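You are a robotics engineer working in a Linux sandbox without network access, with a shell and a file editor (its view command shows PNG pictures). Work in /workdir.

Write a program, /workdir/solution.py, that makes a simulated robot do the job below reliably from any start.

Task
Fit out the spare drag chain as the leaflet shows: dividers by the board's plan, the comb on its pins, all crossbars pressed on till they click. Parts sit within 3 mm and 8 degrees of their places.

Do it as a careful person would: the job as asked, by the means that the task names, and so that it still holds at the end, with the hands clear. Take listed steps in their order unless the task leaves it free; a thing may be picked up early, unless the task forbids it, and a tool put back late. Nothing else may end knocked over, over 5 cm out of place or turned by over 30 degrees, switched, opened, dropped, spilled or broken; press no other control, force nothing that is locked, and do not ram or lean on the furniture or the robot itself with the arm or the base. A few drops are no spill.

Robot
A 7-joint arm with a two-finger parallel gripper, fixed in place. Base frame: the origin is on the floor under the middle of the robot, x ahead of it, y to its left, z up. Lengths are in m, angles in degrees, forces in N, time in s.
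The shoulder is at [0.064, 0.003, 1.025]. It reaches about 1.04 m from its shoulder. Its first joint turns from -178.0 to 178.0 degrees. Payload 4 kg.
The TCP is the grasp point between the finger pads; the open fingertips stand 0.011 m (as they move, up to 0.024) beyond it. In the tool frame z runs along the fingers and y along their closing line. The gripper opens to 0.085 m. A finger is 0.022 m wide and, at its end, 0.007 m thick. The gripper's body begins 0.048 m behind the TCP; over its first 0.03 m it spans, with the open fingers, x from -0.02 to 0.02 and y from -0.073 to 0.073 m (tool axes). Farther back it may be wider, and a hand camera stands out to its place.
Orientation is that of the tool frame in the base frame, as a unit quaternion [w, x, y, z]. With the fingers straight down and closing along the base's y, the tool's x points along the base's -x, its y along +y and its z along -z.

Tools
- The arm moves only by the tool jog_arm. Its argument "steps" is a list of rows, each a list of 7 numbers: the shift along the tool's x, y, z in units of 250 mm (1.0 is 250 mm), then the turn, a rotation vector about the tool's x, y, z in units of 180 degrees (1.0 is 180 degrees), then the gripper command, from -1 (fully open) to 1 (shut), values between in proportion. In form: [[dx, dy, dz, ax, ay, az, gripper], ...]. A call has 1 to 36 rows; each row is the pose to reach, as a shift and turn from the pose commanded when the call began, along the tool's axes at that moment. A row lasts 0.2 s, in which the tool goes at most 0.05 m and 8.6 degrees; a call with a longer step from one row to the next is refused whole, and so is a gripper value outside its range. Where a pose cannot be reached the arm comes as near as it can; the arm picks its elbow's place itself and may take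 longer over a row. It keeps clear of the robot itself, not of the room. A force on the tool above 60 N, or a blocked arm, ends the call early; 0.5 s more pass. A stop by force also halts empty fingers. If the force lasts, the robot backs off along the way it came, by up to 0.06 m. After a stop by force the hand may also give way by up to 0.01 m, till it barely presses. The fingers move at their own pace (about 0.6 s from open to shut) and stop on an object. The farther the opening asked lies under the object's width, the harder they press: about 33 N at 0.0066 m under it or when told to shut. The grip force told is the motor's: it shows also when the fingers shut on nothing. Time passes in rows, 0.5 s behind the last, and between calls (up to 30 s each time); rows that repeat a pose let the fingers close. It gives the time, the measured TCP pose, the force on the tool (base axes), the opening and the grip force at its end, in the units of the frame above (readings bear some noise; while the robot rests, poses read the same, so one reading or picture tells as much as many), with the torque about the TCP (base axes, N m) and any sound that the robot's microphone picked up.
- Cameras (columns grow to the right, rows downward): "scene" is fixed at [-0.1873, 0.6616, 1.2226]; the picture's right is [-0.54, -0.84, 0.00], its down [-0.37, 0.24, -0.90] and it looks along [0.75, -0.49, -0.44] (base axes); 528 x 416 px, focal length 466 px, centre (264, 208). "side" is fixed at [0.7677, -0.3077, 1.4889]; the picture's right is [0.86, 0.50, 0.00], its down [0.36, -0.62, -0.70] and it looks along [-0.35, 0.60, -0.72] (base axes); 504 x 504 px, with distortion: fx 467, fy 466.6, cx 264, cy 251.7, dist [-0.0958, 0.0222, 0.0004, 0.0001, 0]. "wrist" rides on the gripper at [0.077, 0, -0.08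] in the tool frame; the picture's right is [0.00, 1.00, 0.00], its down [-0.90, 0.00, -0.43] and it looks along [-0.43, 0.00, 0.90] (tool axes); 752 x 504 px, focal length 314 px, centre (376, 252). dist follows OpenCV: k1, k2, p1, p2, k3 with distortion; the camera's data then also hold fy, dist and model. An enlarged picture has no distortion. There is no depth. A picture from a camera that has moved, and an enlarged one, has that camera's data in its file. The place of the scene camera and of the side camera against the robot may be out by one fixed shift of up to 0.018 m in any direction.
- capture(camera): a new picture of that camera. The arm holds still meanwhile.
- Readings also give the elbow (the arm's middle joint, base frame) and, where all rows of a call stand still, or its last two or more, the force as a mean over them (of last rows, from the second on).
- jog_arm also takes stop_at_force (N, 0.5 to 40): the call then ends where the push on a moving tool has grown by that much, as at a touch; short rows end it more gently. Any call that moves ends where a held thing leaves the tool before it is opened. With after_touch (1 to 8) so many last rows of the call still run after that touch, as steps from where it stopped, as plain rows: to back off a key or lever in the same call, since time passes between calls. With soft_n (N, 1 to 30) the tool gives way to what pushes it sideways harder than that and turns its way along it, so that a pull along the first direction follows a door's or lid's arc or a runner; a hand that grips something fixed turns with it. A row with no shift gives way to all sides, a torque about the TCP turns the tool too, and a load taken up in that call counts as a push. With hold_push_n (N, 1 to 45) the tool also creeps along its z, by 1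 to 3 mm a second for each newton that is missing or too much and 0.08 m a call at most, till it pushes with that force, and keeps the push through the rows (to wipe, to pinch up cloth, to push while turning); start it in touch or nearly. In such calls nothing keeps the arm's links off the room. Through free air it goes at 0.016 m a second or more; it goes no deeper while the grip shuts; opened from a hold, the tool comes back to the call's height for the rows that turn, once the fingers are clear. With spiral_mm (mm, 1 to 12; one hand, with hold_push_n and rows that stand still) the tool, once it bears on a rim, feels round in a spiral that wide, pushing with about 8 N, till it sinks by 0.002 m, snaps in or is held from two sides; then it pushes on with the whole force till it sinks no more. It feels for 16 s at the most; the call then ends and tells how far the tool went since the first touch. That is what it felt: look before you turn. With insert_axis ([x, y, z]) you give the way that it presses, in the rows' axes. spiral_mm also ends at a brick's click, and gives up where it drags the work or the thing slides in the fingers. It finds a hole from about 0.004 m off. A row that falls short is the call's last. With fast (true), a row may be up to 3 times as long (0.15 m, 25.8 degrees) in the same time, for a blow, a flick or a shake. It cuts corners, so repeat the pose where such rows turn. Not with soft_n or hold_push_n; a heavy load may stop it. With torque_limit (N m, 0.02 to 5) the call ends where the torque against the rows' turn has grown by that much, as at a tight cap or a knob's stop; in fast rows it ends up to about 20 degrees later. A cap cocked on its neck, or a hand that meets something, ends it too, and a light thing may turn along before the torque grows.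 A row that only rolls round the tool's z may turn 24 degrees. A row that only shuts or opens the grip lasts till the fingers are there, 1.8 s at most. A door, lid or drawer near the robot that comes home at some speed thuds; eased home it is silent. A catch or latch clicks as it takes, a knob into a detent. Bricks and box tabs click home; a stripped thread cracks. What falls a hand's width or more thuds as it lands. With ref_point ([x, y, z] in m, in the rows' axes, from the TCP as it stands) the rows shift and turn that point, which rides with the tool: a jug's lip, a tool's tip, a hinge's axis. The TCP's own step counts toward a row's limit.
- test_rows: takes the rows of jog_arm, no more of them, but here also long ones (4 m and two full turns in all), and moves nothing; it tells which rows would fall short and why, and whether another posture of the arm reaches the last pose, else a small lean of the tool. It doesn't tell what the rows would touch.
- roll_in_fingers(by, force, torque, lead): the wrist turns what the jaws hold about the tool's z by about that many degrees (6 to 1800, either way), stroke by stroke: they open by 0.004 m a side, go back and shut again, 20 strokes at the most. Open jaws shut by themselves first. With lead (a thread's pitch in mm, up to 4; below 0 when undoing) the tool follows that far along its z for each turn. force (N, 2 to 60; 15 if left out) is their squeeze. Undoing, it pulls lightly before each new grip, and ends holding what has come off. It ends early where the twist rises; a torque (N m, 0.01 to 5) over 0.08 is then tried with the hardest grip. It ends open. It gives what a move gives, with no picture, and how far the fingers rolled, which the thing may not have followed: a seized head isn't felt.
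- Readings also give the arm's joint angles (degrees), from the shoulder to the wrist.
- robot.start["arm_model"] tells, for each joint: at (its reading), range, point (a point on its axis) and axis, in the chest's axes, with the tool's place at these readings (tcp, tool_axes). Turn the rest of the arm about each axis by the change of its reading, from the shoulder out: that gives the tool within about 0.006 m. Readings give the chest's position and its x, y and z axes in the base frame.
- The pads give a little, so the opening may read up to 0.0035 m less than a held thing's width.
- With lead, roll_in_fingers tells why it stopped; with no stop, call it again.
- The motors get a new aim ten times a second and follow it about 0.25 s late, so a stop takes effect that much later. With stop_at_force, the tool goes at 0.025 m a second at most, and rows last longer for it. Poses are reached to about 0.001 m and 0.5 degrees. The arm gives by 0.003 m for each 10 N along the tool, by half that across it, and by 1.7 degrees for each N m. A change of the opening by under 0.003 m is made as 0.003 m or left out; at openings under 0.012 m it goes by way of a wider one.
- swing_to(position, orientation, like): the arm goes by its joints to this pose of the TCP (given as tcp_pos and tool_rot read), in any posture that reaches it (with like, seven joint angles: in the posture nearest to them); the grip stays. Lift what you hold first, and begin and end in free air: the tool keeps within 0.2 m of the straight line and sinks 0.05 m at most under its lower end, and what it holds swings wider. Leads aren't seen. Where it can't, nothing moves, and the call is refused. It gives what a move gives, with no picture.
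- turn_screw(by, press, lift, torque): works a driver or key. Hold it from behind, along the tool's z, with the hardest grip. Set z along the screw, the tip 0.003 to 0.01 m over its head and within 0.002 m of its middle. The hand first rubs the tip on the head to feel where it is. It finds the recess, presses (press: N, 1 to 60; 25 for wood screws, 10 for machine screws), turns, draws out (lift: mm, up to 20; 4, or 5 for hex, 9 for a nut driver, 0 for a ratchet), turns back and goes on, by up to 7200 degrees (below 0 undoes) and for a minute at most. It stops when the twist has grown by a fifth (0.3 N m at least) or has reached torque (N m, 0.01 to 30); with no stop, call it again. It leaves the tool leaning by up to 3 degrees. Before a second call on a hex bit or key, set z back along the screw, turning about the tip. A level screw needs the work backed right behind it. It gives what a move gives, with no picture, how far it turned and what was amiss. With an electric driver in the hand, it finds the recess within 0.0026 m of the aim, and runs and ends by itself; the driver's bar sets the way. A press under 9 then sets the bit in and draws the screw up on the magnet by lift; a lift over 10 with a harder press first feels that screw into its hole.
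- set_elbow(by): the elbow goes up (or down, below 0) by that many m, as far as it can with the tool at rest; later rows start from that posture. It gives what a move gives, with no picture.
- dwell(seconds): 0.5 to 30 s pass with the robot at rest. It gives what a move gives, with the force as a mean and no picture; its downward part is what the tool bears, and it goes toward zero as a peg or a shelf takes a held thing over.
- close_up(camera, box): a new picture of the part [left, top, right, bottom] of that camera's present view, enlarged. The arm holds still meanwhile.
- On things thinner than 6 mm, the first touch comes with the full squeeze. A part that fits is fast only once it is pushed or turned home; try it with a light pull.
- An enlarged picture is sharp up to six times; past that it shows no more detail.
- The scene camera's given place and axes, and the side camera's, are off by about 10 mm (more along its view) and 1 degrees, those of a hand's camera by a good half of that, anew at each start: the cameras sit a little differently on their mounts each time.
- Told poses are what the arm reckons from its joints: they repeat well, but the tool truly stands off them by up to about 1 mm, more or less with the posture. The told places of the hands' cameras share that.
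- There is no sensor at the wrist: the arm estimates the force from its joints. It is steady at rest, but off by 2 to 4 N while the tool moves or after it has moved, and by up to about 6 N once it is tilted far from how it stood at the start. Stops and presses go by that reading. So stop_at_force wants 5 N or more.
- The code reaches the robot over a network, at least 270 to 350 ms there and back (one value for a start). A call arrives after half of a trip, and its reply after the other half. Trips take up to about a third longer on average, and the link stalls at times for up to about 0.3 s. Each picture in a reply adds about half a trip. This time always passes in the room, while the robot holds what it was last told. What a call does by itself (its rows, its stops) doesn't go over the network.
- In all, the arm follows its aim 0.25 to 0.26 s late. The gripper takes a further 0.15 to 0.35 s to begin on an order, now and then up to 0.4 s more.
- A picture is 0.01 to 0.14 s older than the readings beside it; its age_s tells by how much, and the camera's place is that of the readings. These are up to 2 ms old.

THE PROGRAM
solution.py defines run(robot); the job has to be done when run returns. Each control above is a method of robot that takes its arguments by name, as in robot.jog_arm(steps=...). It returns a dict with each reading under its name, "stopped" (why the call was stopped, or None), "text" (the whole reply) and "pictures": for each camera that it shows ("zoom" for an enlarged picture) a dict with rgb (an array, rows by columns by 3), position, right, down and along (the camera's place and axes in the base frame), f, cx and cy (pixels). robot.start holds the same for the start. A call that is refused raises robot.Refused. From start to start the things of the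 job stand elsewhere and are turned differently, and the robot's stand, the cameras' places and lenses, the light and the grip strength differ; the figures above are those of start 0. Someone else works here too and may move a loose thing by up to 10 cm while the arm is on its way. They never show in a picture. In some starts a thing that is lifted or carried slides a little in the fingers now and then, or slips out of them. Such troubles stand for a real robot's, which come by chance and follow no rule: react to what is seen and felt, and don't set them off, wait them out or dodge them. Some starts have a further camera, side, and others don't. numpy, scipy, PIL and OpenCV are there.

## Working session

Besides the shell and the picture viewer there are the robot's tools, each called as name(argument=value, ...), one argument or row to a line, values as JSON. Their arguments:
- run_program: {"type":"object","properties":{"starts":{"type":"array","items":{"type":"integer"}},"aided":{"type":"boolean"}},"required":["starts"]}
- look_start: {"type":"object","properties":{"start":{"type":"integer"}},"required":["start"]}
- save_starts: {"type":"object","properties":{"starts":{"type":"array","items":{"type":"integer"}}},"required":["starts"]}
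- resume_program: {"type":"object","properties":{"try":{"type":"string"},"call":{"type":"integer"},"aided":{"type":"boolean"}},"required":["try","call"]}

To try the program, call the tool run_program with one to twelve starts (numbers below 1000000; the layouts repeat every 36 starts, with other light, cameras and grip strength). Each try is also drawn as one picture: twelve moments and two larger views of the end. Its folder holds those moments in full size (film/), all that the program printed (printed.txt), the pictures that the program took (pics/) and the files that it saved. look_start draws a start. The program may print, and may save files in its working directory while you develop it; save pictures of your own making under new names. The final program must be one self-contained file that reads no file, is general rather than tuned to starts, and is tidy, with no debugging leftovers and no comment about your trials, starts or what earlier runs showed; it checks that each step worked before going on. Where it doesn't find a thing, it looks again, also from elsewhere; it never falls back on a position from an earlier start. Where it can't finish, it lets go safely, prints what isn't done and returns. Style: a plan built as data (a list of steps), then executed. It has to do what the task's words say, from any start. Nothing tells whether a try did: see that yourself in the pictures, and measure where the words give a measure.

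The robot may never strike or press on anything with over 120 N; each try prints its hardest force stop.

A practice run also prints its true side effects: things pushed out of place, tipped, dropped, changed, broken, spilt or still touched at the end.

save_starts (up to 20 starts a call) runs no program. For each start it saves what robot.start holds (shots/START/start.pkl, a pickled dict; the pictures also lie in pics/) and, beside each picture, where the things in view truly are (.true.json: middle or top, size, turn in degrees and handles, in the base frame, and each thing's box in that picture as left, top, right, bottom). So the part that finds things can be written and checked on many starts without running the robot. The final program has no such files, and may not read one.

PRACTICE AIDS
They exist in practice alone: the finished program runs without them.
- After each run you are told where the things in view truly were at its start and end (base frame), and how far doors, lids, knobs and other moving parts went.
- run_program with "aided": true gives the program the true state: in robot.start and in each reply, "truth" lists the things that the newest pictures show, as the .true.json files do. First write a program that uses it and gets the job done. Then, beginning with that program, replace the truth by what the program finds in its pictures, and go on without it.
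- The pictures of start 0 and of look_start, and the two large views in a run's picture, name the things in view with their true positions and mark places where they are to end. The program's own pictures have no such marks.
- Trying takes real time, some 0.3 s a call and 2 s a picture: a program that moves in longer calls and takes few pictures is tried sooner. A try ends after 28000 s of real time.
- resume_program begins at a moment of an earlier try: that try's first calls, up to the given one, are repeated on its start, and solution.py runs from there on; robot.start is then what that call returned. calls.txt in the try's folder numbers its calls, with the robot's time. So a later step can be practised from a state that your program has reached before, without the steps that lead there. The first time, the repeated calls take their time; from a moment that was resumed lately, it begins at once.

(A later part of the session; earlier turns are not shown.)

View /workdir/pics/m.png

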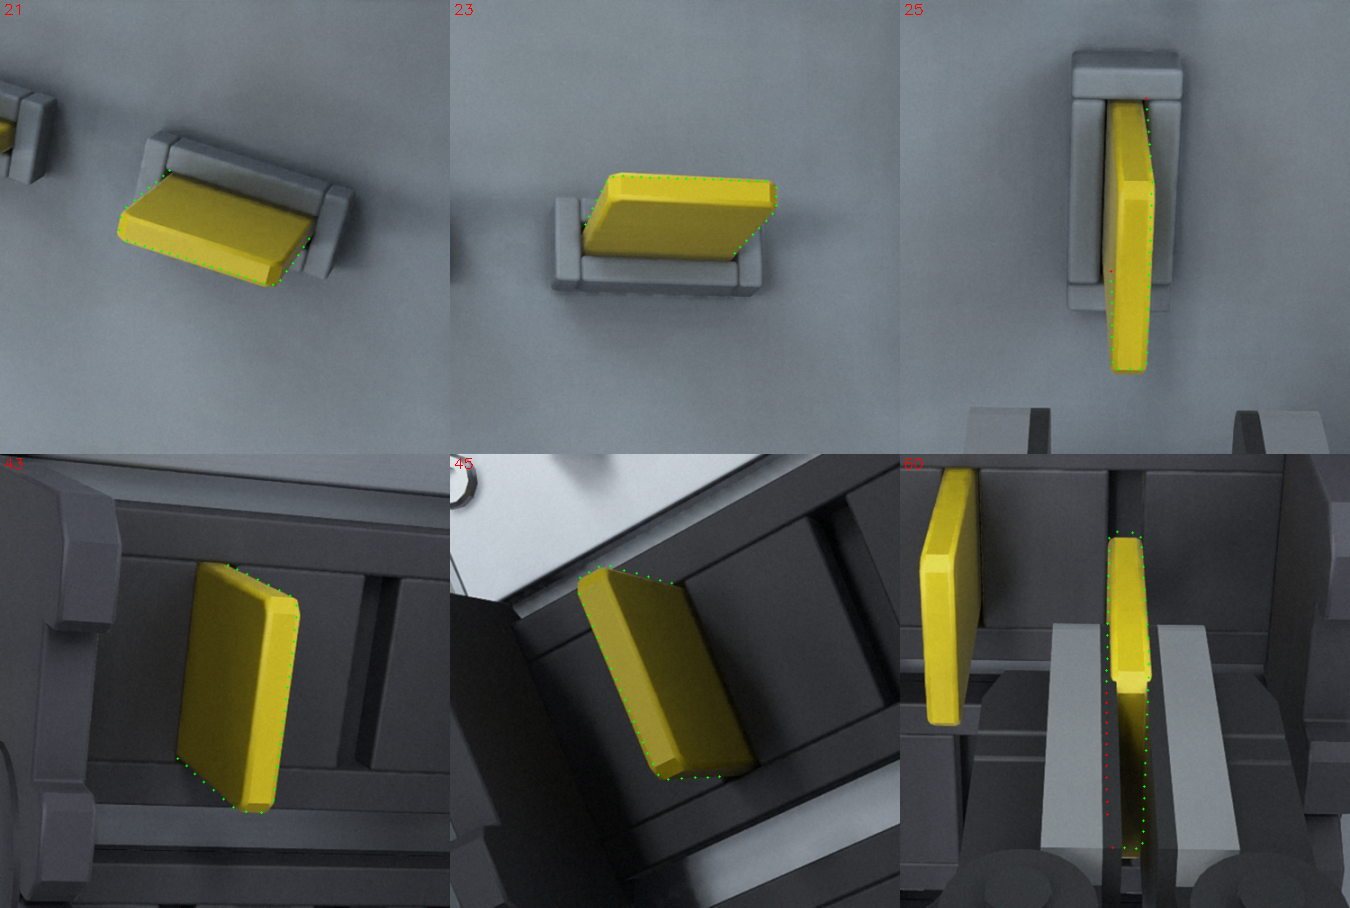

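```bash
cd /workdir && ls -la . src dev runs && cat build.sh && wc -l src/*.py
```

```text
.:
total 156
drwxr-xr-x  8 agent agent  4096 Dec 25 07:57 .
drwxr-xr-x 22 root  root   4096 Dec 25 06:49 ..
-rw-r--r--  1 agent agent   196 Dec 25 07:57 build.sh
drwxr-xr-x  2 agent agent  4096 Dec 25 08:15 dev
-rw-r--r--  1 agent agent 54966 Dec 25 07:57 final.py
drwxr-xr-x  3 agent agent  4096 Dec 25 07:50 pics
drwxr-xr-x 21 agent agent  4096 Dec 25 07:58 runs
drwxr-xr-x 42 agent agent  4096 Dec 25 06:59 shots
-rw-r--r--  1 agent agent 59506 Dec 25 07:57 solution.py
drwxr-xr-x  2 agent agent  4096 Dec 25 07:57 src
drwxr-xr-x  3 agent agent  4096 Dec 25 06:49 start0
-rw-r--r--  1 agent agent   979 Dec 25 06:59 tab.py

dev:
total 128
drwxr-xr-x 2 agent agent 4096 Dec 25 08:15 .
drwxr-xr-x 8 agent agent 4096 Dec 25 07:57 ..
-rw-r--r-- 1 agent agent 1548 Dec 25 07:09 ba.py
-rw-r--r-- 1 agent agent 2980 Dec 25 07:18 base.py
-rw-r--r-- 1 agent agent  471 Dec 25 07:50 cache20.pkl
-rw-r--r-- 1 agent agent  471 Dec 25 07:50 cache23.pkl
-rw-r--r-- 1 agent agent  471 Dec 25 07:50 cache7.pkl
-rw-r--r-- 1 agent agent  471 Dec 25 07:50 cache8.pkl
-rw-r--r-- 1 agent agent 1385 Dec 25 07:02 e1.py
-rw-r--r-- 1 agent agent 1758 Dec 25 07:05 e2.py
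-rw-r--r-- 1 agent agent 2079 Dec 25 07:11 e3.py
-rw-r--r-- 1 agent agent  764 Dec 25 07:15 e4.py
-rw-r--r-- 1 agent agent  995 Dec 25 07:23 e5.py
-rw-r--r-- 1 agent agent 2116 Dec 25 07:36 e6.py
-rw-r--r-- 1 agent agent 4540 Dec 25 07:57 hook.py
-rw-r--r-- 1 agent agent 3062 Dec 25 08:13 lib.py
-rw-r--r-- 1 agent agent  558 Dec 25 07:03 mont.py
-rw-r--r-- 1 agent agent 1957 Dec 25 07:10 o.py
-rw-r--r-- 1 agent agent 1129 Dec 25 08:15 off.py
-rw-r--r-- 1 agent agent 1118 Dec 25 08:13 refit.py
-rw-r--r-- 1 agent agent  782 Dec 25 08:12 show.py
-rw-r--r-- 1 agent agent  814 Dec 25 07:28 t1.py
-rw-r--r-- 1 agent agent 1351 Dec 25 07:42 t2.py
-rw-r--r-- 1 agent agent  757 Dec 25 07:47 t3.py
-rw-r--r-- 1 agent agent  583 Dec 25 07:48 t4.py
-rw-r--r-- 1 agent agent 1094 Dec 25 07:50 t5.py
-rw-r--r-- 1 agent agent  858 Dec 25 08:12 t6.py
-rw-r--r-- 1 agent agent  990 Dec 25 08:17 t7.py
-rw-r--r-- 1 agent agent  750 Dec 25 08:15 t8.py
-rw-r--r-- 1 agent agent 1205 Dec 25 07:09 vis.py
-rw-r--r-- 1 agent agent  184 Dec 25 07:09 x0.npy

runs:
total 84
drwxr-xr-x 21 agent agent 4096 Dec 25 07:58 .
drwxr-xr-x  8 agent agent 4096 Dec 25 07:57 ..
drwxr-xr-x  3 agent agent 4096 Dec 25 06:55 002_start1
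drwxr-xr-x  4 agent agent 4096 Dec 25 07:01 004_start0
drwxr-xr-x  4 agent agent 4096 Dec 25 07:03 005_start0
drwxr-xr-x  4 agent agent 4096 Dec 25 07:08 006_start0
drwxr-xr-x  4 agent agent 4096 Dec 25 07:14 007_start0
drwxr-xr-x  4 agent agent 4096 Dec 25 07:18 008_start0
drwxr-xr-x  4 agent agent 4096 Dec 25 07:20 009_start0
drwxr-xr-x  4 agent agent 4096 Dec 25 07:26 010_start0
drwxr-xr-x  4 agent agent 4096 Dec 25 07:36 011_start0
drwxr-xr-x  4 agent agent 4096 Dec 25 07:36 011_start4
drwxr-xr-x  4 agent agent 4096 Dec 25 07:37 012_start11
drwxr-xr-x  4 agent agent 4096 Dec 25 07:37 012_start14
drwxr-xr-x  4 agent agent 4096 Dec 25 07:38 012_start20
drwxr-xr-x  4 agent agent 4096 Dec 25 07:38 012_start23
drwxr-xr-x  4 agent agent 4096 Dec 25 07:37 012_start27
drwxr-xr-x  4 agent agent 4096 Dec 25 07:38 012_start35
drwxr-xr-x  4 agent agent 4096 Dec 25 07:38 012_start7
drwxr-xr-x  4 agent agent 4096 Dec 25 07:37 012_start8
drwxr-xr-x  4 agent agent 4096 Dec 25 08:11 013_start0

src:
total 84
drwxr-xr-x 2 agent agent  4096 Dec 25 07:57 .
drwxr-xr-x 8 agent agent  4096 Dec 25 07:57 ..
-rw-r--r-- 1 agent agent  4196 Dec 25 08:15 a_head.py
-rw-r--r-- 1 agent agent  4561 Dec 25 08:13 b_model.py
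-rw-r--r-- 1 agent agent  2500 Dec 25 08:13 c_view.py
-rw-r--r-- 1 agent agent  7163 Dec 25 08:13 d_kit.py
-rw-r--r-- 1 agent agent  8105 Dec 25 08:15 e_parts.py
-rw-r--r-- 1 agent agent  2322 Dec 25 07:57 f_hand.py
-rw-r--r-- 1 agent agent  5016 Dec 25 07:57 g_arm.py
-rw-r--r-- 1 agent agent  9697 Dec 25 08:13 h_bench.py
-rw-r--r-- 1 agent agent 11941 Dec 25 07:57 i_job.py
-rw-r--r-- 1 agent agent  1094 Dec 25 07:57 z_run.py
cat src/[a-z]_*.py > final.py; if [ "$1" = final ]; then cp final.py solution.py; else cat final.py dev/hook.py $@ > solution.py; fi; python3 -c "import ast;ast.parse(open('solution.py').read())"
  135 src/a_head.py
  113 src/b_model.py
   53 src/c_view.py
  142 src/d_kit.py
  150 src/e_parts.py
   57 src/f_hand.py
  103 src/g_arm.py
  178 src/h_bench.py
  233 src/i_job.py
   33 src/z_run.py
 1197 total
```

```bash
cd /workdir && cat src/a_head.py src/b_model.py src/c_view.py
```

```text
"""Fit out the spare drag chain: dividers by the board's plan, the comb, then the crossbars.

Lengths are in mm and angles in degrees; metres appear only in calls to the robot.
The kit frame has its origin in the middle of the board's top, u (x) along the chain from
link 1 to link 6, v (y) from the plan label toward the leaflet, and z up.
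"""
from dataclasses import dataclass
from functools import lru_cache
from itertools import product

import cv2
import numpy as np
from scipy.ndimage import gaussian_filter1d, map_coordinates
from scipy.optimize import least_squares
from scipy.spatial.transform import Rotation


class Trouble(Exception):
    """A step did not work out."""


# ---------------------------------------------------------------- geometry

UP = np.array([0.0, 0.0, 1.0])
DOWN = np.diag([1.0, -1.0, -1.0])       # fingers down, hand camera on the +x side


def vec(*values):
    return np.array(values, float)


def turn(axis, angle):
    return Rotation.from_euler(axis, angle, degrees=True).as_matrix()


def spin(rotvec):
    return Rotation.from_rotvec(rotvec, degrees=True).as_matrix()


def rotvec_of(R):
    return Rotation.from_matrix(R).as_rotvec(degrees=True)


def wrap(angle):
    return (angle + 180.0) % 360.0 - 180.0


def azimuth(v):
    return float(np.degrees(np.arctan2(v[1], v[0])))


def angle_between(a, b):
    return float(np.degrees(np.arctan2(np.linalg.norm(np.cross(a, b)), np.dot(a, b))))


def unit(v):
    return v / np.linalg.norm(v, axis=-1, keepdims=True)


def corners(xs, ys, zs):
    return np.array(list(product(xs, ys, zs)), float)


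class Pose:
    """A rigid transform; `a @ b` chains two, `a(points)` maps points."""

    def __init__(self, p=(0, 0, 0), R=np.eye(3)):
        self.p, self.R = np.array(p, float), np.array(R, float)

    def __matmul__(self, other):
        return Pose(self(other.p), self.R @ other.R)

    def __call__(self, points):
        return np.asarray(points, float) @ self.R.T + self.p

    def inv(self):
        return Pose(-self.R.T @ self.p, self.R.T)

    def shifted(self, by):
        return Pose(self.p + by, self.R)

    def nudged(self, x):
        """Moved by x[:3] and turned by x[3:], both in its own axes."""
        return self @ Pose(x[:3], spin(x[3:6]))



def misalignment(a, b):
    return float(np.linalg.norm(rotvec_of(a.R.T @ b.R)))


def lean_of(tool):
    return angle_between(tool.R[:, 2], -UP)


class Solids:
    """A set of boxes, each given by its pose and its half sizes."""

    def __init__(self, boxes):
        self.boxes = list(boxes)
        self.p = np.reshape([pose.p for pose, _ in self.boxes], (-1, 1, 3))
        self.R = np.reshape([pose.R for pose, _ in self.boxes], (-1, 3, 3))
        self.half = np.reshape([half for _, half in self.boxes], (-1, 1, 3))

    @classmethod
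    def spanning(cls, spans):
        """From rows of (x from, x to, y from, y to, z from, z to)."""
        spans = np.reshape(spans, (-1, 3, 2))
        return cls((Pose(span.mean(1)), np.ptp(span, axis=1) / 2) for span in spans)

    def __add__(self, other):
        return Solids(self.boxes + other.boxes)

    def at(self, frame):
        return Solids((frame @ pose, half) for pose, half in self.boxes)

    def gap(self, points):
        """The least distance of the points from the boxes, below 0 inside of one."""
        beyond = np.abs((points - self.p) @ self.R) - self.half
        return float(beyond.max(-1).min(initial=np.inf))

    def hide(self, points, eye):
        """For each point, whether a box lies between it and the eye."""
        start, ray = (points - self.p) @ self.R, (eye - points) @ self.R + 1e-9
        a, b = (-self.half - start) / ray, (self.half - start) / ray
        enter, leave = np.minimum(a, b).max(-1), np.maximum(a, b).min(-1)
        return np.any((enter < leave) & (leave > 0.01) & (enter < 1), axis=0)

    def surface(self, step):
        """Points all over the boxes' faces."""
        points = []
        for pose, half in self.boxes:
            grid = corners(*(np.linspace(-h, h, int(2 * h / step) + 2) for h in half))
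            points.append(pose(grid[np.isclose(np.abs(grid), half).any(1)]))
        return np.concatenate(points)


# ---------------------------------------------------------------- the kit's dimensions

BENCH_HEIGHT = 750.0                     # where the search for the board begins
BENCH_Z = -9.0                           # bench top in the kit frame
BOARD = (-310.0, 310.0, -150.0, 150.0)   # rectangles are (u from, u to, v from, v to)
SURROUNDINGS = (-420.0, 480.0, -240.0, 270.0)
LABEL, LABEL_Z = (-60.0, 140.0, -117.6, -42.6), 1.0
NAME_TAG = (-75.0, 75.0, -144.2, -128.2)
CELL = (12.3, 6.65)
CELL_U = [-40.0 + 32.0 * k for k in range(6)]
CELL_V = [-89.1, -69.7]
PLATE, PLATE_Z = (-165.0, 165.0, -15.0, 95.0), 12.0
CHAIN, CHAIN_Z = (-131.0, 131.0, 2.0, 78.0), 52.0
CHAIN_V = 40.0
LINK_U = [43.65 * (k - 2.5) for k in range(6)]
SLOT = (12.4, 2.4)
SLOT_V = [CHAIN_V - 11.0, CHAIN_V + 11.0]
FLOOR_Z = 20.5
NOTCH_Z = 46.2
PIN_U = -149.0
HOLDERS = list(product((-215.0, -265.0), (90.0, 5.0, -80.0)))
LEVELS = (BENCH_Z, 0.0, PLATE_Z, FLOOR_Z, CHAIN_Z)    # on which a loose part can lie


def cell_rect(link, row):
    u, v = CELL_U[link], CELL_V[row]
    return u - CELL[0], u + CELL[0], v - CELL[1], v + CELL[1]


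def kit_solids():
    lugs = [CHAIN[0]] + [u + side for u in LINK_U for side in (-8.5, 8.5)] + [CHAIN[1]]
    spans = [(-900, 900, -400, 500, -90, BENCH_Z), (*BOARD, -20, 0), (*PLATE, 0, PLATE_Z),
             (-161, 161, 6, 74, 0, 16), (*CHAIN, 0, FLOOR_Z)]
    for wall in ((2, 8), (72, 78)):
        spans += [(*CHAIN[:2], *wall, 0, NOTCH_Z)]
        spans += [(*lug, *wall, 0, CHAIN_Z) for lug in zip(lugs[::2], lugs[1::2])]
    spans += [(PIN_U - 2.5, PIN_U + 2.5, v - 2.5, v + 2.5, 0, 32) for v in (CHAIN_V - 18, CHAIN_V + 18)]
    spans += [(u - 15.5, u + 15.5, v - 5.5, v + 5.5, -5, 7) for u, v in HOLDERS]
    return Solids.spanning(spans)


KIT_SOLIDS = kit_solids()
# The leaflet leans back somewhere behind the board; this is the nearest that it can stand.
LEAFLET = Solids([(Pose((0, 165, BENCH_Z), turn('x', -26.6)) @ Pose((0, 100, 150)), vec(360, 100, 160))])


# ---------------------------------------------------------------- the parts

def contrast(a, b):
    return (a - b) / (a + b + 12)


@dataclass(eq=False)
class Kind:
    """A kind of part. Its frame lies in its middle, x along its length and z up as it is fitted."""
    name: str
    half: np.ndarray        # half sizes
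    pieces: list            # the corners of the convex pieces that make it up
    tint: object            # of (red, green, blue), the board being grey: above 0 for its colour
    stances: list           # the turns in which it can lie
    grip_point: np.ndarray
    quarter_turns: tuple    # how far it must be rolled to fall onto its next face

    def solid(self, pose):
        return Solids([(pose, self.half)])

    def height(self, R):
        """How high its middle stands over its lowest point."""
        return float(np.abs(R[2]) @ self.half)


DIVIDER = Kind(
    'divider', vec(12, 2, 15.5),
    [np.vstack([corners((-12, 12), (-1.9, 1.9), (-14.3, 14.3)), corners((-10.8, 10.8), (-1.7, 1.7), (-15.5, 15.5))])],
    lambda r, g, b: np.minimum(contrast(g, b) - 0.22, 0.22 - np.abs(contrast(r, g) - 0.02)),
    [turn('x', roll) for roll in (0, 90)], vec(0, 0, 7.5), ())
COMB = Kind(
    'comb', vec(27, 8, 13),
    [corners((-27, 27), (-8, 8), (-13, -1))]
    + [corners((x - 2, x + 2), (-8, 8), (-13, 13)) for x in (-25, -11, 0, 11, 25)],
    lambda r, g, b: np.min([contrast(r, b) - 0.24, 1.2 * contrast(r, g) - 0.5 * contrast(g, b) - 0.05,
                            contrast(g, b) - 0.25 * contrast(r, g)], 0),
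    [turn('x', roll) for roll in (0, 90, -90, 180)], vec(0, 0, -2), (90, 75))
CROSSBAR = Kind(
    'crossbar', vec(38, 8, 5), [corners((-38, 38), (-8, 8), (-5, 5))],
    lambda r, g, b: np.minimum(contrast(b, r) - 0.13, 1.6 * contrast(b, g) - 0.13),
    [turn('x', roll) for roll in (0, 90)], vec(0, 0, -1), (90, 75, 65))
KINDS = (DIVIDER, COMB, CROSSBAR)


@dataclass(eq=False)
class Part:
    kind: Kind
    pose: Pose
    failures: int = 0


@dataclass(eq=False)
class Seat:
    """A place for a part in the kit frame; it sinks `depth` into it, or is merely laid down."""
    kind: Kind
    pose: Pose
    depth: float = 0.0


ACROSS = turn('z', 90)
HOLDER_SEATS = [Seat(DIVIDER, Pose((u, v, 15.4)), 7.0) for u, v in HOLDERS]
SLOT_SEATS = {(link, row): Seat(DIVIDER, Pose((LINK_U[link], SLOT_V[row], 29.2)), 6.1)
              for link, row in product(range(6), range(2))}
COMB_SEAT = Seat(COMB, Pose((PIN_U, CHAIN_V, 29.0), ACROSS), 16.0)
NOTCH_SEATS = [Seat(CROSSBAR, Pose((u, CHAIN_V, 52.3), ACROSS), 4.7) for u in LINK_U]

# ---------------------------------------------------------------- pictures

class View:
    """One picture with its camera; `mount` corrects the camera's told place, `gains` its colour cast."""

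    def __init__(self, picture, mount=Pose(), hand=Solids([]), gains=1.0):
        axes = np.column_stack([picture['right'], picture['down'], picture['along']])
        self.told = Pose(1000 * np.array(picture['position']), Rotation.from_matrix(axes).as_matrix())
        self.camera = self.told @ mount
        self.rgb = np.asarray(picture['rgb'], np.float32)
        self.f = float(picture['f'])
        self.centre = vec(picture['cx'], picture['cy']) - 0.5
        self.size = vec(self.rgb.shape[1], self.rgb.shape[0])
        self.hand, self.gains = hand, gains
        self.tints = {}

    def tint(self, kind):
        if kind not in self.tints:
            self.tints[kind] = kind.tint(*cv2.GaussianBlur(self.rgb * self.gains, (0, 0), 0.8).transpose(2, 0, 1))
        return self.tints[kind]

    def scale(self, points):
        """The mm that a pixel covers at these points."""
        return (points - self.camera.p) @ self.camera.R[:, 2] / self.f

    def past_hand(self):
        """1 for the pixels that the hand leaves free, else 0."""
        free = np.ones(self.rgb.shape[:2], np.float32)
        for pose, half in self.hand.boxes:
            pixels = np.clip(self.project(pose(corners(*zip(-half, half)))), -1e5, 1e5)
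            cv2.fillConvexPoly(free, cv2.convexHull(pixels.astype(np.int32)), 0)
        return free

    def project(self, points):
        q = (points - self.camera.p) @ self.camera.R
        return self.centre + self.f * q[..., :2] / np.maximum(q[..., 2:], 1.0)

    def inside(self, pixels, margin=2.0):
        return np.all((pixels >= margin) & (pixels <= self.size - 1 - margin), axis=-1)

    def from_above(self, image, frame, rect, z, cell):
        """The image redrawn on a level grid of the frame: rows along v, columns along u."""
        u, v = np.meshgrid(np.arange(rect[0], rect[1], cell), np.arange(rect[2], rect[3], cell))
        pixels = self.project(frame(np.stack([u, v, np.full_like(u, z)], -1))).astype(np.float32)
        pixels = np.clip(pixels, -10, self.size.astype(np.float32) + 10)
        drawn = cv2.remap(image, pixels[..., 0], pixels[..., 1], cv2.INTER_LINEAR)
        return drawn, self.inside(pixels, 0.0)


def sample(image, pixels):
    return map_coordinates(image, [pixels[..., 1], pixels[..., 0]], order=1, mode='nearest')
```

```bash
cd /workdir && cat src/d_kit.py src/e_parts.py
```

```text
# ---------------------------------------------------------------- finding the board

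def kit_drawing(rect, cell):
    """How the board looks from above in the blue channel, whatever its plan."""
    fine = 4
    u, v = np.meshgrid((np.arange(fine * len(np.arange(rect[0], rect[1], cell))) - 1.5) * cell / fine + rect[0],
                       (np.arange(fine * len(np.arange(rect[2], rect[3], cell))) - 1.5) * cell / fine + rect[2])
    drawing = np.full(u.shape, 125.0, np.float32)
    patches = [(PLATE, 140), (CHAIN, 45), (LABEL, 200), (NAME_TAG, 180)]
    patches += [(cell_rect(link, row), 55) for link, row in product(range(6), range(2))]
    for (u0, u1, v0, v1), shade in patches:
        drawing[(u >= u0) & (u < u1) & (v >= v0) & (v < v1)] = shade
    return cv2.resize(drawing, None, fx=1 / fine, fy=1 / fine, interpolation=cv2.INTER_AREA)


def fine_detail(image, cell):
    """Local contrast alone: large light and dark areas and the exposure drop out."""
    image = np.sqrt(image + 5)
    detail = image - cv2.GaussianBlur(image, (0, 0), 10.0 / cell)
    return detail / np.sqrt(cv2.GaussianBlur(detail ** 2, (0, 0), 20.0 / cell) + 0.5)


def match_drawing(view, frames, rect, reach, cell):
    """Slide the drawing's rect up to `reach` about each frame; gives the best score and frame."""
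    reach = cell * round(reach / cell)
    wide = (rect[0] - reach, rect[1] + reach, rect[2] - reach, rect[3] + reach)
    drawing = fine_detail(kit_drawing(rect, cell), cell)
    blue = cv2.GaussianBlur(view.rgb[..., 2], (0, 0), 0.8)
    best = (-1.0, frames[0])
    for frame in frames:
        drawn, seen = view.from_above(blue, frame, wide, LABEL_Z, cell)
        drawn[~seen] = blue.mean()
        detail = fine_detail(drawn, cell) + (np.indices(drawn.shape).sum(0) % 2 * 0.2).astype(np.float32)
        scores = cv2.matchTemplate(detail, drawing, cv2.TM_CCOEFF_NORMED)
        _, score, _, (column, row) = cv2.minMaxLoc(scores)
        if score > best[0]:
            best = (score, frame @ Pose((column * cell - reach, row * cell - reach, 0)))
    return best


def spot_kit(view, near, reach):
    """Search a picture for the board at any turn; gives the score and the rough kit frame."""
    rect = (-90.0, 155.0, -150.0, 30.0)
    _, frame = match_drawing(view, [Pose(near, turn('z', yaw)) for yaw in range(0, 360, 5)], rect, reach, 5.0)
    return match_drawing(view, [frame @ Pose(R=turn('z', yaw)) for yaw in range(-4, 5)], rect, 12.0, 2.5)


def label_edges():
    """Points on the printed edges of the labels, and the directions from light to dark there."""
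    points, normals = [], []
    rects = [(LABEL, 1), (NAME_TAG, 1)] + [(cell_rect(*cell), -1) for cell in product(range(6), range(2))]
    for (u0, u1, v0, v1), sign in rects:
        for u in np.linspace(u0 + 3, u1 - 3, int((u1 - u0) / 6)):
            points += [(u, v0, LABEL_Z), (u, v1, LABEL_Z)]
            normals += [(0, -sign, 0), (0, sign, 0)]
        for v in np.linspace(v0 + 3, v1 - 3, int((v1 - v0) / 4)):
            points += [(u0, v, LABEL_Z), (u1, v, LABEL_Z)]
            normals += [(-sign, 0, 0), (sign, 0, 0)]
    return np.array(points, float), np.array(normals, float)


def measure_edges(view, kit, reach):
    """Find the labels' edges near where the kit frame puts them.

    Gives kit points, the pixels at which they are seen and the directions across them."""
    points, normals = label_edges()
    offsets = np.linspace(-reach, reach, 31)
    along = np.cross(normals, UP)
    grid = (points[:, None, None] + offsets[:, None, None] * normals[:, None, None]
            + np.linspace(-1.5, 1.5, 5)[:, None] * along[:, None, None])
    pixels = view.project(kit(grid))
    profile = sample(cv2.GaussianBlur(view.rgb[..., 2], (0, 0), 0.8), pixels).mean(2)
    drop = np.maximum(profile[:, :-2] - profile[:, 2:], 0)
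    weight = np.maximum(drop - 0.6 * drop.max(1, keepdims=True), 0) + 1e-9
    offset = weight @ offsets[1:-1] / weight.sum(1)
    spread = np.sqrt((weight * (offsets[1:-1] - offset[:, None]) ** 2).sum(1) / weight.sum(1))
    light, dark = profile[:, :8].mean(1), profile[:, -8:].mean(1)
    good = (view.inside(pixels).all((1, 2)) & (light > 1.1 * dark) & (light > 0.4 * np.percentile(light, 90))
            & (np.abs(offset) < 0.75 * reach) & (spread < 0.35 * reach))
    found = points[good] + offset[good, None] * normals[good]
    seen = view.project(kit(found))
    tangent = view.project(kit(found + along[good])) - seen
    across = tangent[:, ::-1] * (1, -1) / np.linalg.norm(tangent, axis=1, keepdims=True)
    return points[good], seen, across


def fit_labels(views, guesses, mount):
    """Fit the kit frame and the camera's mount to the labels in these views.

    Each view has its own first guess of the frame. Gives the frame, the mount and, for each
    view, the share of the label's edge points that agree."""
    kit, start = guesses[0], mount
    prior = vec(8, 8, 8, 1, 1, 1)

    def state(x):
        return guesses[0] @ Pose(x[:3], turn('z', x[3])), start.nudged(x[4:] * prior)

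    def misfits(x, edges):
        kit, mount = state(x)
        out = []
        for view, (points, seen, across) in zip(views, edges):
            view.camera = view.told @ mount
            out.append(((view.project(kit(points)) - seen) * across).sum(1) * view.scale(kit(points)))
        return out

    x = np.zeros(10)
    for stage, reach in enumerate((3.5, 2.5, 2.0)):
        edges = [measure_edges(view, kit if stage else guess, reach) for view, guess in zip(views, guesses)]
        x = least_squares(lambda x: np.concatenate(misfits(x, edges) + [0.01 * x[:4], 0.3 * x[4:]]),
                          x, loss='soft_l1', f_scale=0.3).x
        kit, mount = state(x)
        errors = misfits(x, edges)
    total = len(label_edges()[0])
    return kit, mount, [np.sum(np.abs(e) < 0.8) / total for e in errors]



def white_balance(views, kit):
    """The gains that turn the board's top grey."""
    drawn = [view.from_above(view.rgb, kit, (-160, 260, -145, -25), 0, 4.0) for view in views]
    colours = np.vstack([image[seen] for image, seen in drawn])
    colours = colours[(colours.min(1) > 50) & (colours.max(1) < 245)]
    return np.median(colours.mean(1, keepdims=True) / colours, axis=0).astype(np.float32)


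def read_cells(views, kit):
    """The plan's cells: True for yellow, False for dark, None where a part hides the cell."""
    cells = {}
    for cell in product(range(6), range(2)):
        u0, u1, v0, v1 = cell_rect(*cell)
        points = kit(corners(np.linspace(u0 + 2, u1 - 2, 12), np.linspace(v0 + 2, v1 - 2, 6), (LABEL_Z,)))
        yellow = dark = 0
        for view in views:
            pixels = view.project(points)
            bare = view.inside(pixels) & (sample(view.past_hand(), pixels) > 0.99)
            for kind in (COMB, CROSSBAR):
                bare &= sample(cv2.dilate(view.tint(kind), np.ones((5, 5))), pixels) < 0
            tinted = sample(view.tint(DIVIDER), pixels) > 0
            yellow, dark = yellow + np.sum(bare & tinted), dark + np.sum(bare & ~tinted)
        cells[cell] = yellow > dark if abs(yellow - dark) > 15 + 0.4 * (yellow + dark) else None
    return cells


# ---------------------------------------------------------------- finding the parts

def outline(kind, pose, view):
    """Points on the part's outline in this view, in its own frame, and the outward directions there."""
    points, normals, hulls = [], [], []
    scale = view.scale(pose.p)
    for piece in kind.pieces:
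        pixels = view.project(pose(piece))
        order = cv2.convexHull(pixels.astype(np.float32), returnPoints=False).ravel()
        sides = pixels[np.roll(order, -1)] - pixels[order]
        outward = unit(sides[:, ::-1] * (1, -1))
        hulls.append((pixels[order], outward))
        for a, b, side, normal in zip(piece[order], piece[np.roll(order, -1)], sides, outward):
            count = int(np.linalg.norm(side) * scale / 1.3)
            points += [a + (b - a) * (k + 0.5) / count for k in range(count)]
            normals += [normal] * count
    points, normals = np.reshape(points, (-1, 3)), np.reshape(normals, (-1, 2))
    beside = view.project(pose(points)) + normals * 0.5 / scale
    free = np.all([((beside[:, None] - start) * outward).sum(2).max(1) > 0 for start, outward in hulls], 0)
    return points[free], normals[free]


def match_outline(kind, pose, view, solids, reach):
    """For the outline points in sight: the points, their directions, the nearest pixels at which
    the part's colour ends, and whether there is one within reach."""
    points, normals = outline(kind, pose, view)
    pixels = view.project(pose(points))
    inset = pose(points * (1 - 0.5 / kind.half))
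    seen = view.inside(pixels) & ~(solids + view.hand).hide(inset, view.camera.p)
    points, normals, pixels = points[seen], normals[seen], pixels[seen]
    offsets = np.linspace(-1, 1, 41) * max(reach / view.scale(pose.p), 2.0)
    profile = sample(view.tint(kind), pixels[:, None] + offsets[:, None] * normals[:, None])
    before, after = profile[:, :-1], profile[:, 1:]
    crossing = offsets[:-1] + (offsets[1] - offsets[0]) * before / np.maximum(before - after, 1e-9)
    crossing[(before <= 0) | (after > 0)] = 1e6
    nearest = crossing[np.arange(len(points)), np.abs(crossing).argmin(1)]
    return points, normals, pixels + nearest[:, None] * normals, nearest < 1e6


def agreement(kind, pose, views, solids):
    """The share of the outline in sight that the pictures bear out, from 0 to 1."""
    merit, count = 0.0, 0
    for view in views:
        points, _, edge, _ = match_outline(kind, pose, view, solids, 2.0)
        scale = view.scale(pose.p)
        error = np.linalg.norm(edge - view.project(pose(points)), axis=1) * scale
        merit += np.exp(-0.5 * (error / (0.4 + 0.6 * scale)) ** 2).sum()
        count += len(points)
    return merit / max(count, 15)


def fit_pose(kind, guess, views, solids, slack=(8, 8, 8, 12, 12, 12), reaches=(8, 6, 4, 3, 2, 1.2)):
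    """Draw the part's outline onto its colour's edges; `slack` is the guess's likely error in its own
    axes. Gives the pose and its agreement."""
    x, slack = np.zeros(7), vec(*slack, 0.2)       # the last is how far the colour spills over the edges
    for reach in reaches:
        matches = []
        for view in views:
            points, normals, edge, found = match_outline(kind, guess.nudged(x), view, solids, reach)
            matches.append((view, points[found], normals[found], edge[found]))

        def misfits(x):
            pose = guess.nudged(x)
            return np.concatenate([((view.project(pose(points)) - edge) * normals).sum(1) * view.scale(pose.p)
                                   for view, points, normals, edge in matches]) + x[6]

        for _ in range(4):
            error = misfits(x)
            slope = np.column_stack([misfits(x + step) - error for step in 0.01 * np.eye(7)]) / 0.01
            weighted = slope.T / (1 + (error / (0.25 * reach)) ** 2) / (0.4 * reach) ** 2
            x = x - np.linalg.solve(weighted @ slope + np.diag(slack ** -2), weighted @ error + x / slack ** 2)
    pose = guess.nudged(x)
    return pose, agreement(kind, pose, views, solids)


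def footprint(half, yaw, cell):
    """A filter that answers with 1 to a patch of these half sizes standing alone."""
    steps = np.arange(-int(np.hypot(*half) / cell) - 3, int(np.hypot(*half) / cell) + 4) * cell
    beyond = (np.abs(np.stack(np.meshgrid(steps, steps), -1) @ turn('z', yaw)[:2, :2]) - half).max(-1)
    core, rim = beyond < 0.1, (beyond > 2.0) & (beyond < 6.0)
    return (core / core.sum() - 0.7 * rim / rim.sum()).astype(np.float32)


def spot_parts(kind, views, kit, rect, cell=2.0):
    """Places in the rect at which all views show a patch like this kind of part.

    Gives, the likeliest place first, a list of rough poses for each: one for each stance."""
    layers = [np.dstack([(view.tint(kind) > 0).astype(np.float32), view.past_hand()]) for view in views]
    maps = []
    for stance in kind.stances:
        half, best = np.abs(stance[:2]) @ kind.half, None
        for z in np.array(LEVELS) + kind.height(stance):
            drawn = np.array([view.from_above(layer, kit, rect, z, cell)[0] for view, layer in zip(views, layers)])
            seen = drawn[..., 1] > 0.99
            patch = np.where(seen, drawn[..., 0], 1).min(0) * np.choose(np.minimum(seen.sum(0), 2), (0, 0.8, 1))
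            for yaw in range(0, 180, 12):
                score = cv2.filter2D(patch.astype(np.float32), -1, footprint(half, yaw, cell)) - z / 1000
                found = np.stack(np.broadcast_arrays(score, z, yaw))
                best = found if best is None else np.where(score > best[0], found, best)
        maps.append(best)
    maps = np.array(maps)
    u, v = np.meshgrid(np.arange(rect[0], rect[1], cell), np.arange(rect[2], rect[3], cell))
    places = []
    while maps[:, 0].max() > 0.4 and len(places) < 16:
        stance, row, column = np.unravel_index(maps[:, 0].argmax(), maps[:, 0].shape)
        offsets = np.stack([u - u[row, column], v - v[row, column]], -1) @ turn('z', maps[stance, 2, row, column])[:2, :2]
        near = np.all(np.abs(offsets) < np.abs(kind.stances[stance][:2]) @ kind.half * (1.3, 1) + 6, axis=-1)
        poses = []
        for R, (score, z, yaw) in zip(kind.stances, maps):
            at = np.unravel_index(np.where(near, score, -9).argmax(), score.shape)
            poses.append(kit @ Pose((u[at], v[at], z[at]), turn('z', yaw[at]) @ R))
        places.append(poses)
        maps[:, 0, near] = 0
    return places


def best_fit(kind, guesses, views, solids):
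    """The best of the fits from these guesses, and its agreement."""
    fits = [fit_pose(kind, guess, views, solids) for guess in guesses]
    return max(fits, key=lambda fit: fit[1])


def is_solid(kind, pose, views):
    """Whether the colour fills the middle too, as that of two printed cells does not."""
    middles = [(view, view.project(pose.p)[None]) for view in views]
    return any(view.inside(pixel)[0] and sample(view.tint(kind), pixel)[0] > 0 for view, pixel in middles)


def is_claimed(pose, parts, views):
    """Whether one of these parts already accounts for the patch of colour at this pose."""
    solids = Solids((part.pose, part.kind.half) for part in parts)
    return any(solids.hide((2 * pose.p - view.camera.p)[None], view.camera.p)[0]
               for view in views if view.inside(view.project(pose.p)))


def ribs_seen(pose, views):
    """How clearly the views show ribs on a crossbar's face, were it lying so; about 1 for a bare face."""
    height = CROSSBAR.half[2]
    ribbed, plain = [], []
    for view, end in product(views, (1, -1)):
        grid = corners(end * np.arange(8, 34, 0.15), np.linspace(-4, 4, 25), (height,)).reshape(-1, 25, 3)
        pixels = view.project(pose(grid))
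        if view.inside(pixels).all() and angle_between(view.camera.p - pose.p, pose.R[:, 2]) < 65:
            profile = np.log(sample(view.rgb.sum(2), pixels).mean(1) + 10)
            dips = (gaussian_filter1d(profile, 5) - gaussian_filter1d(profile, 1)) ** 2
            ribbed.append(dips[-70:-5].mean())
            plain.append(dips[5:70].mean())
    return np.sqrt(np.sum(ribbed) / np.sum(plain)) if ribbed else None
```

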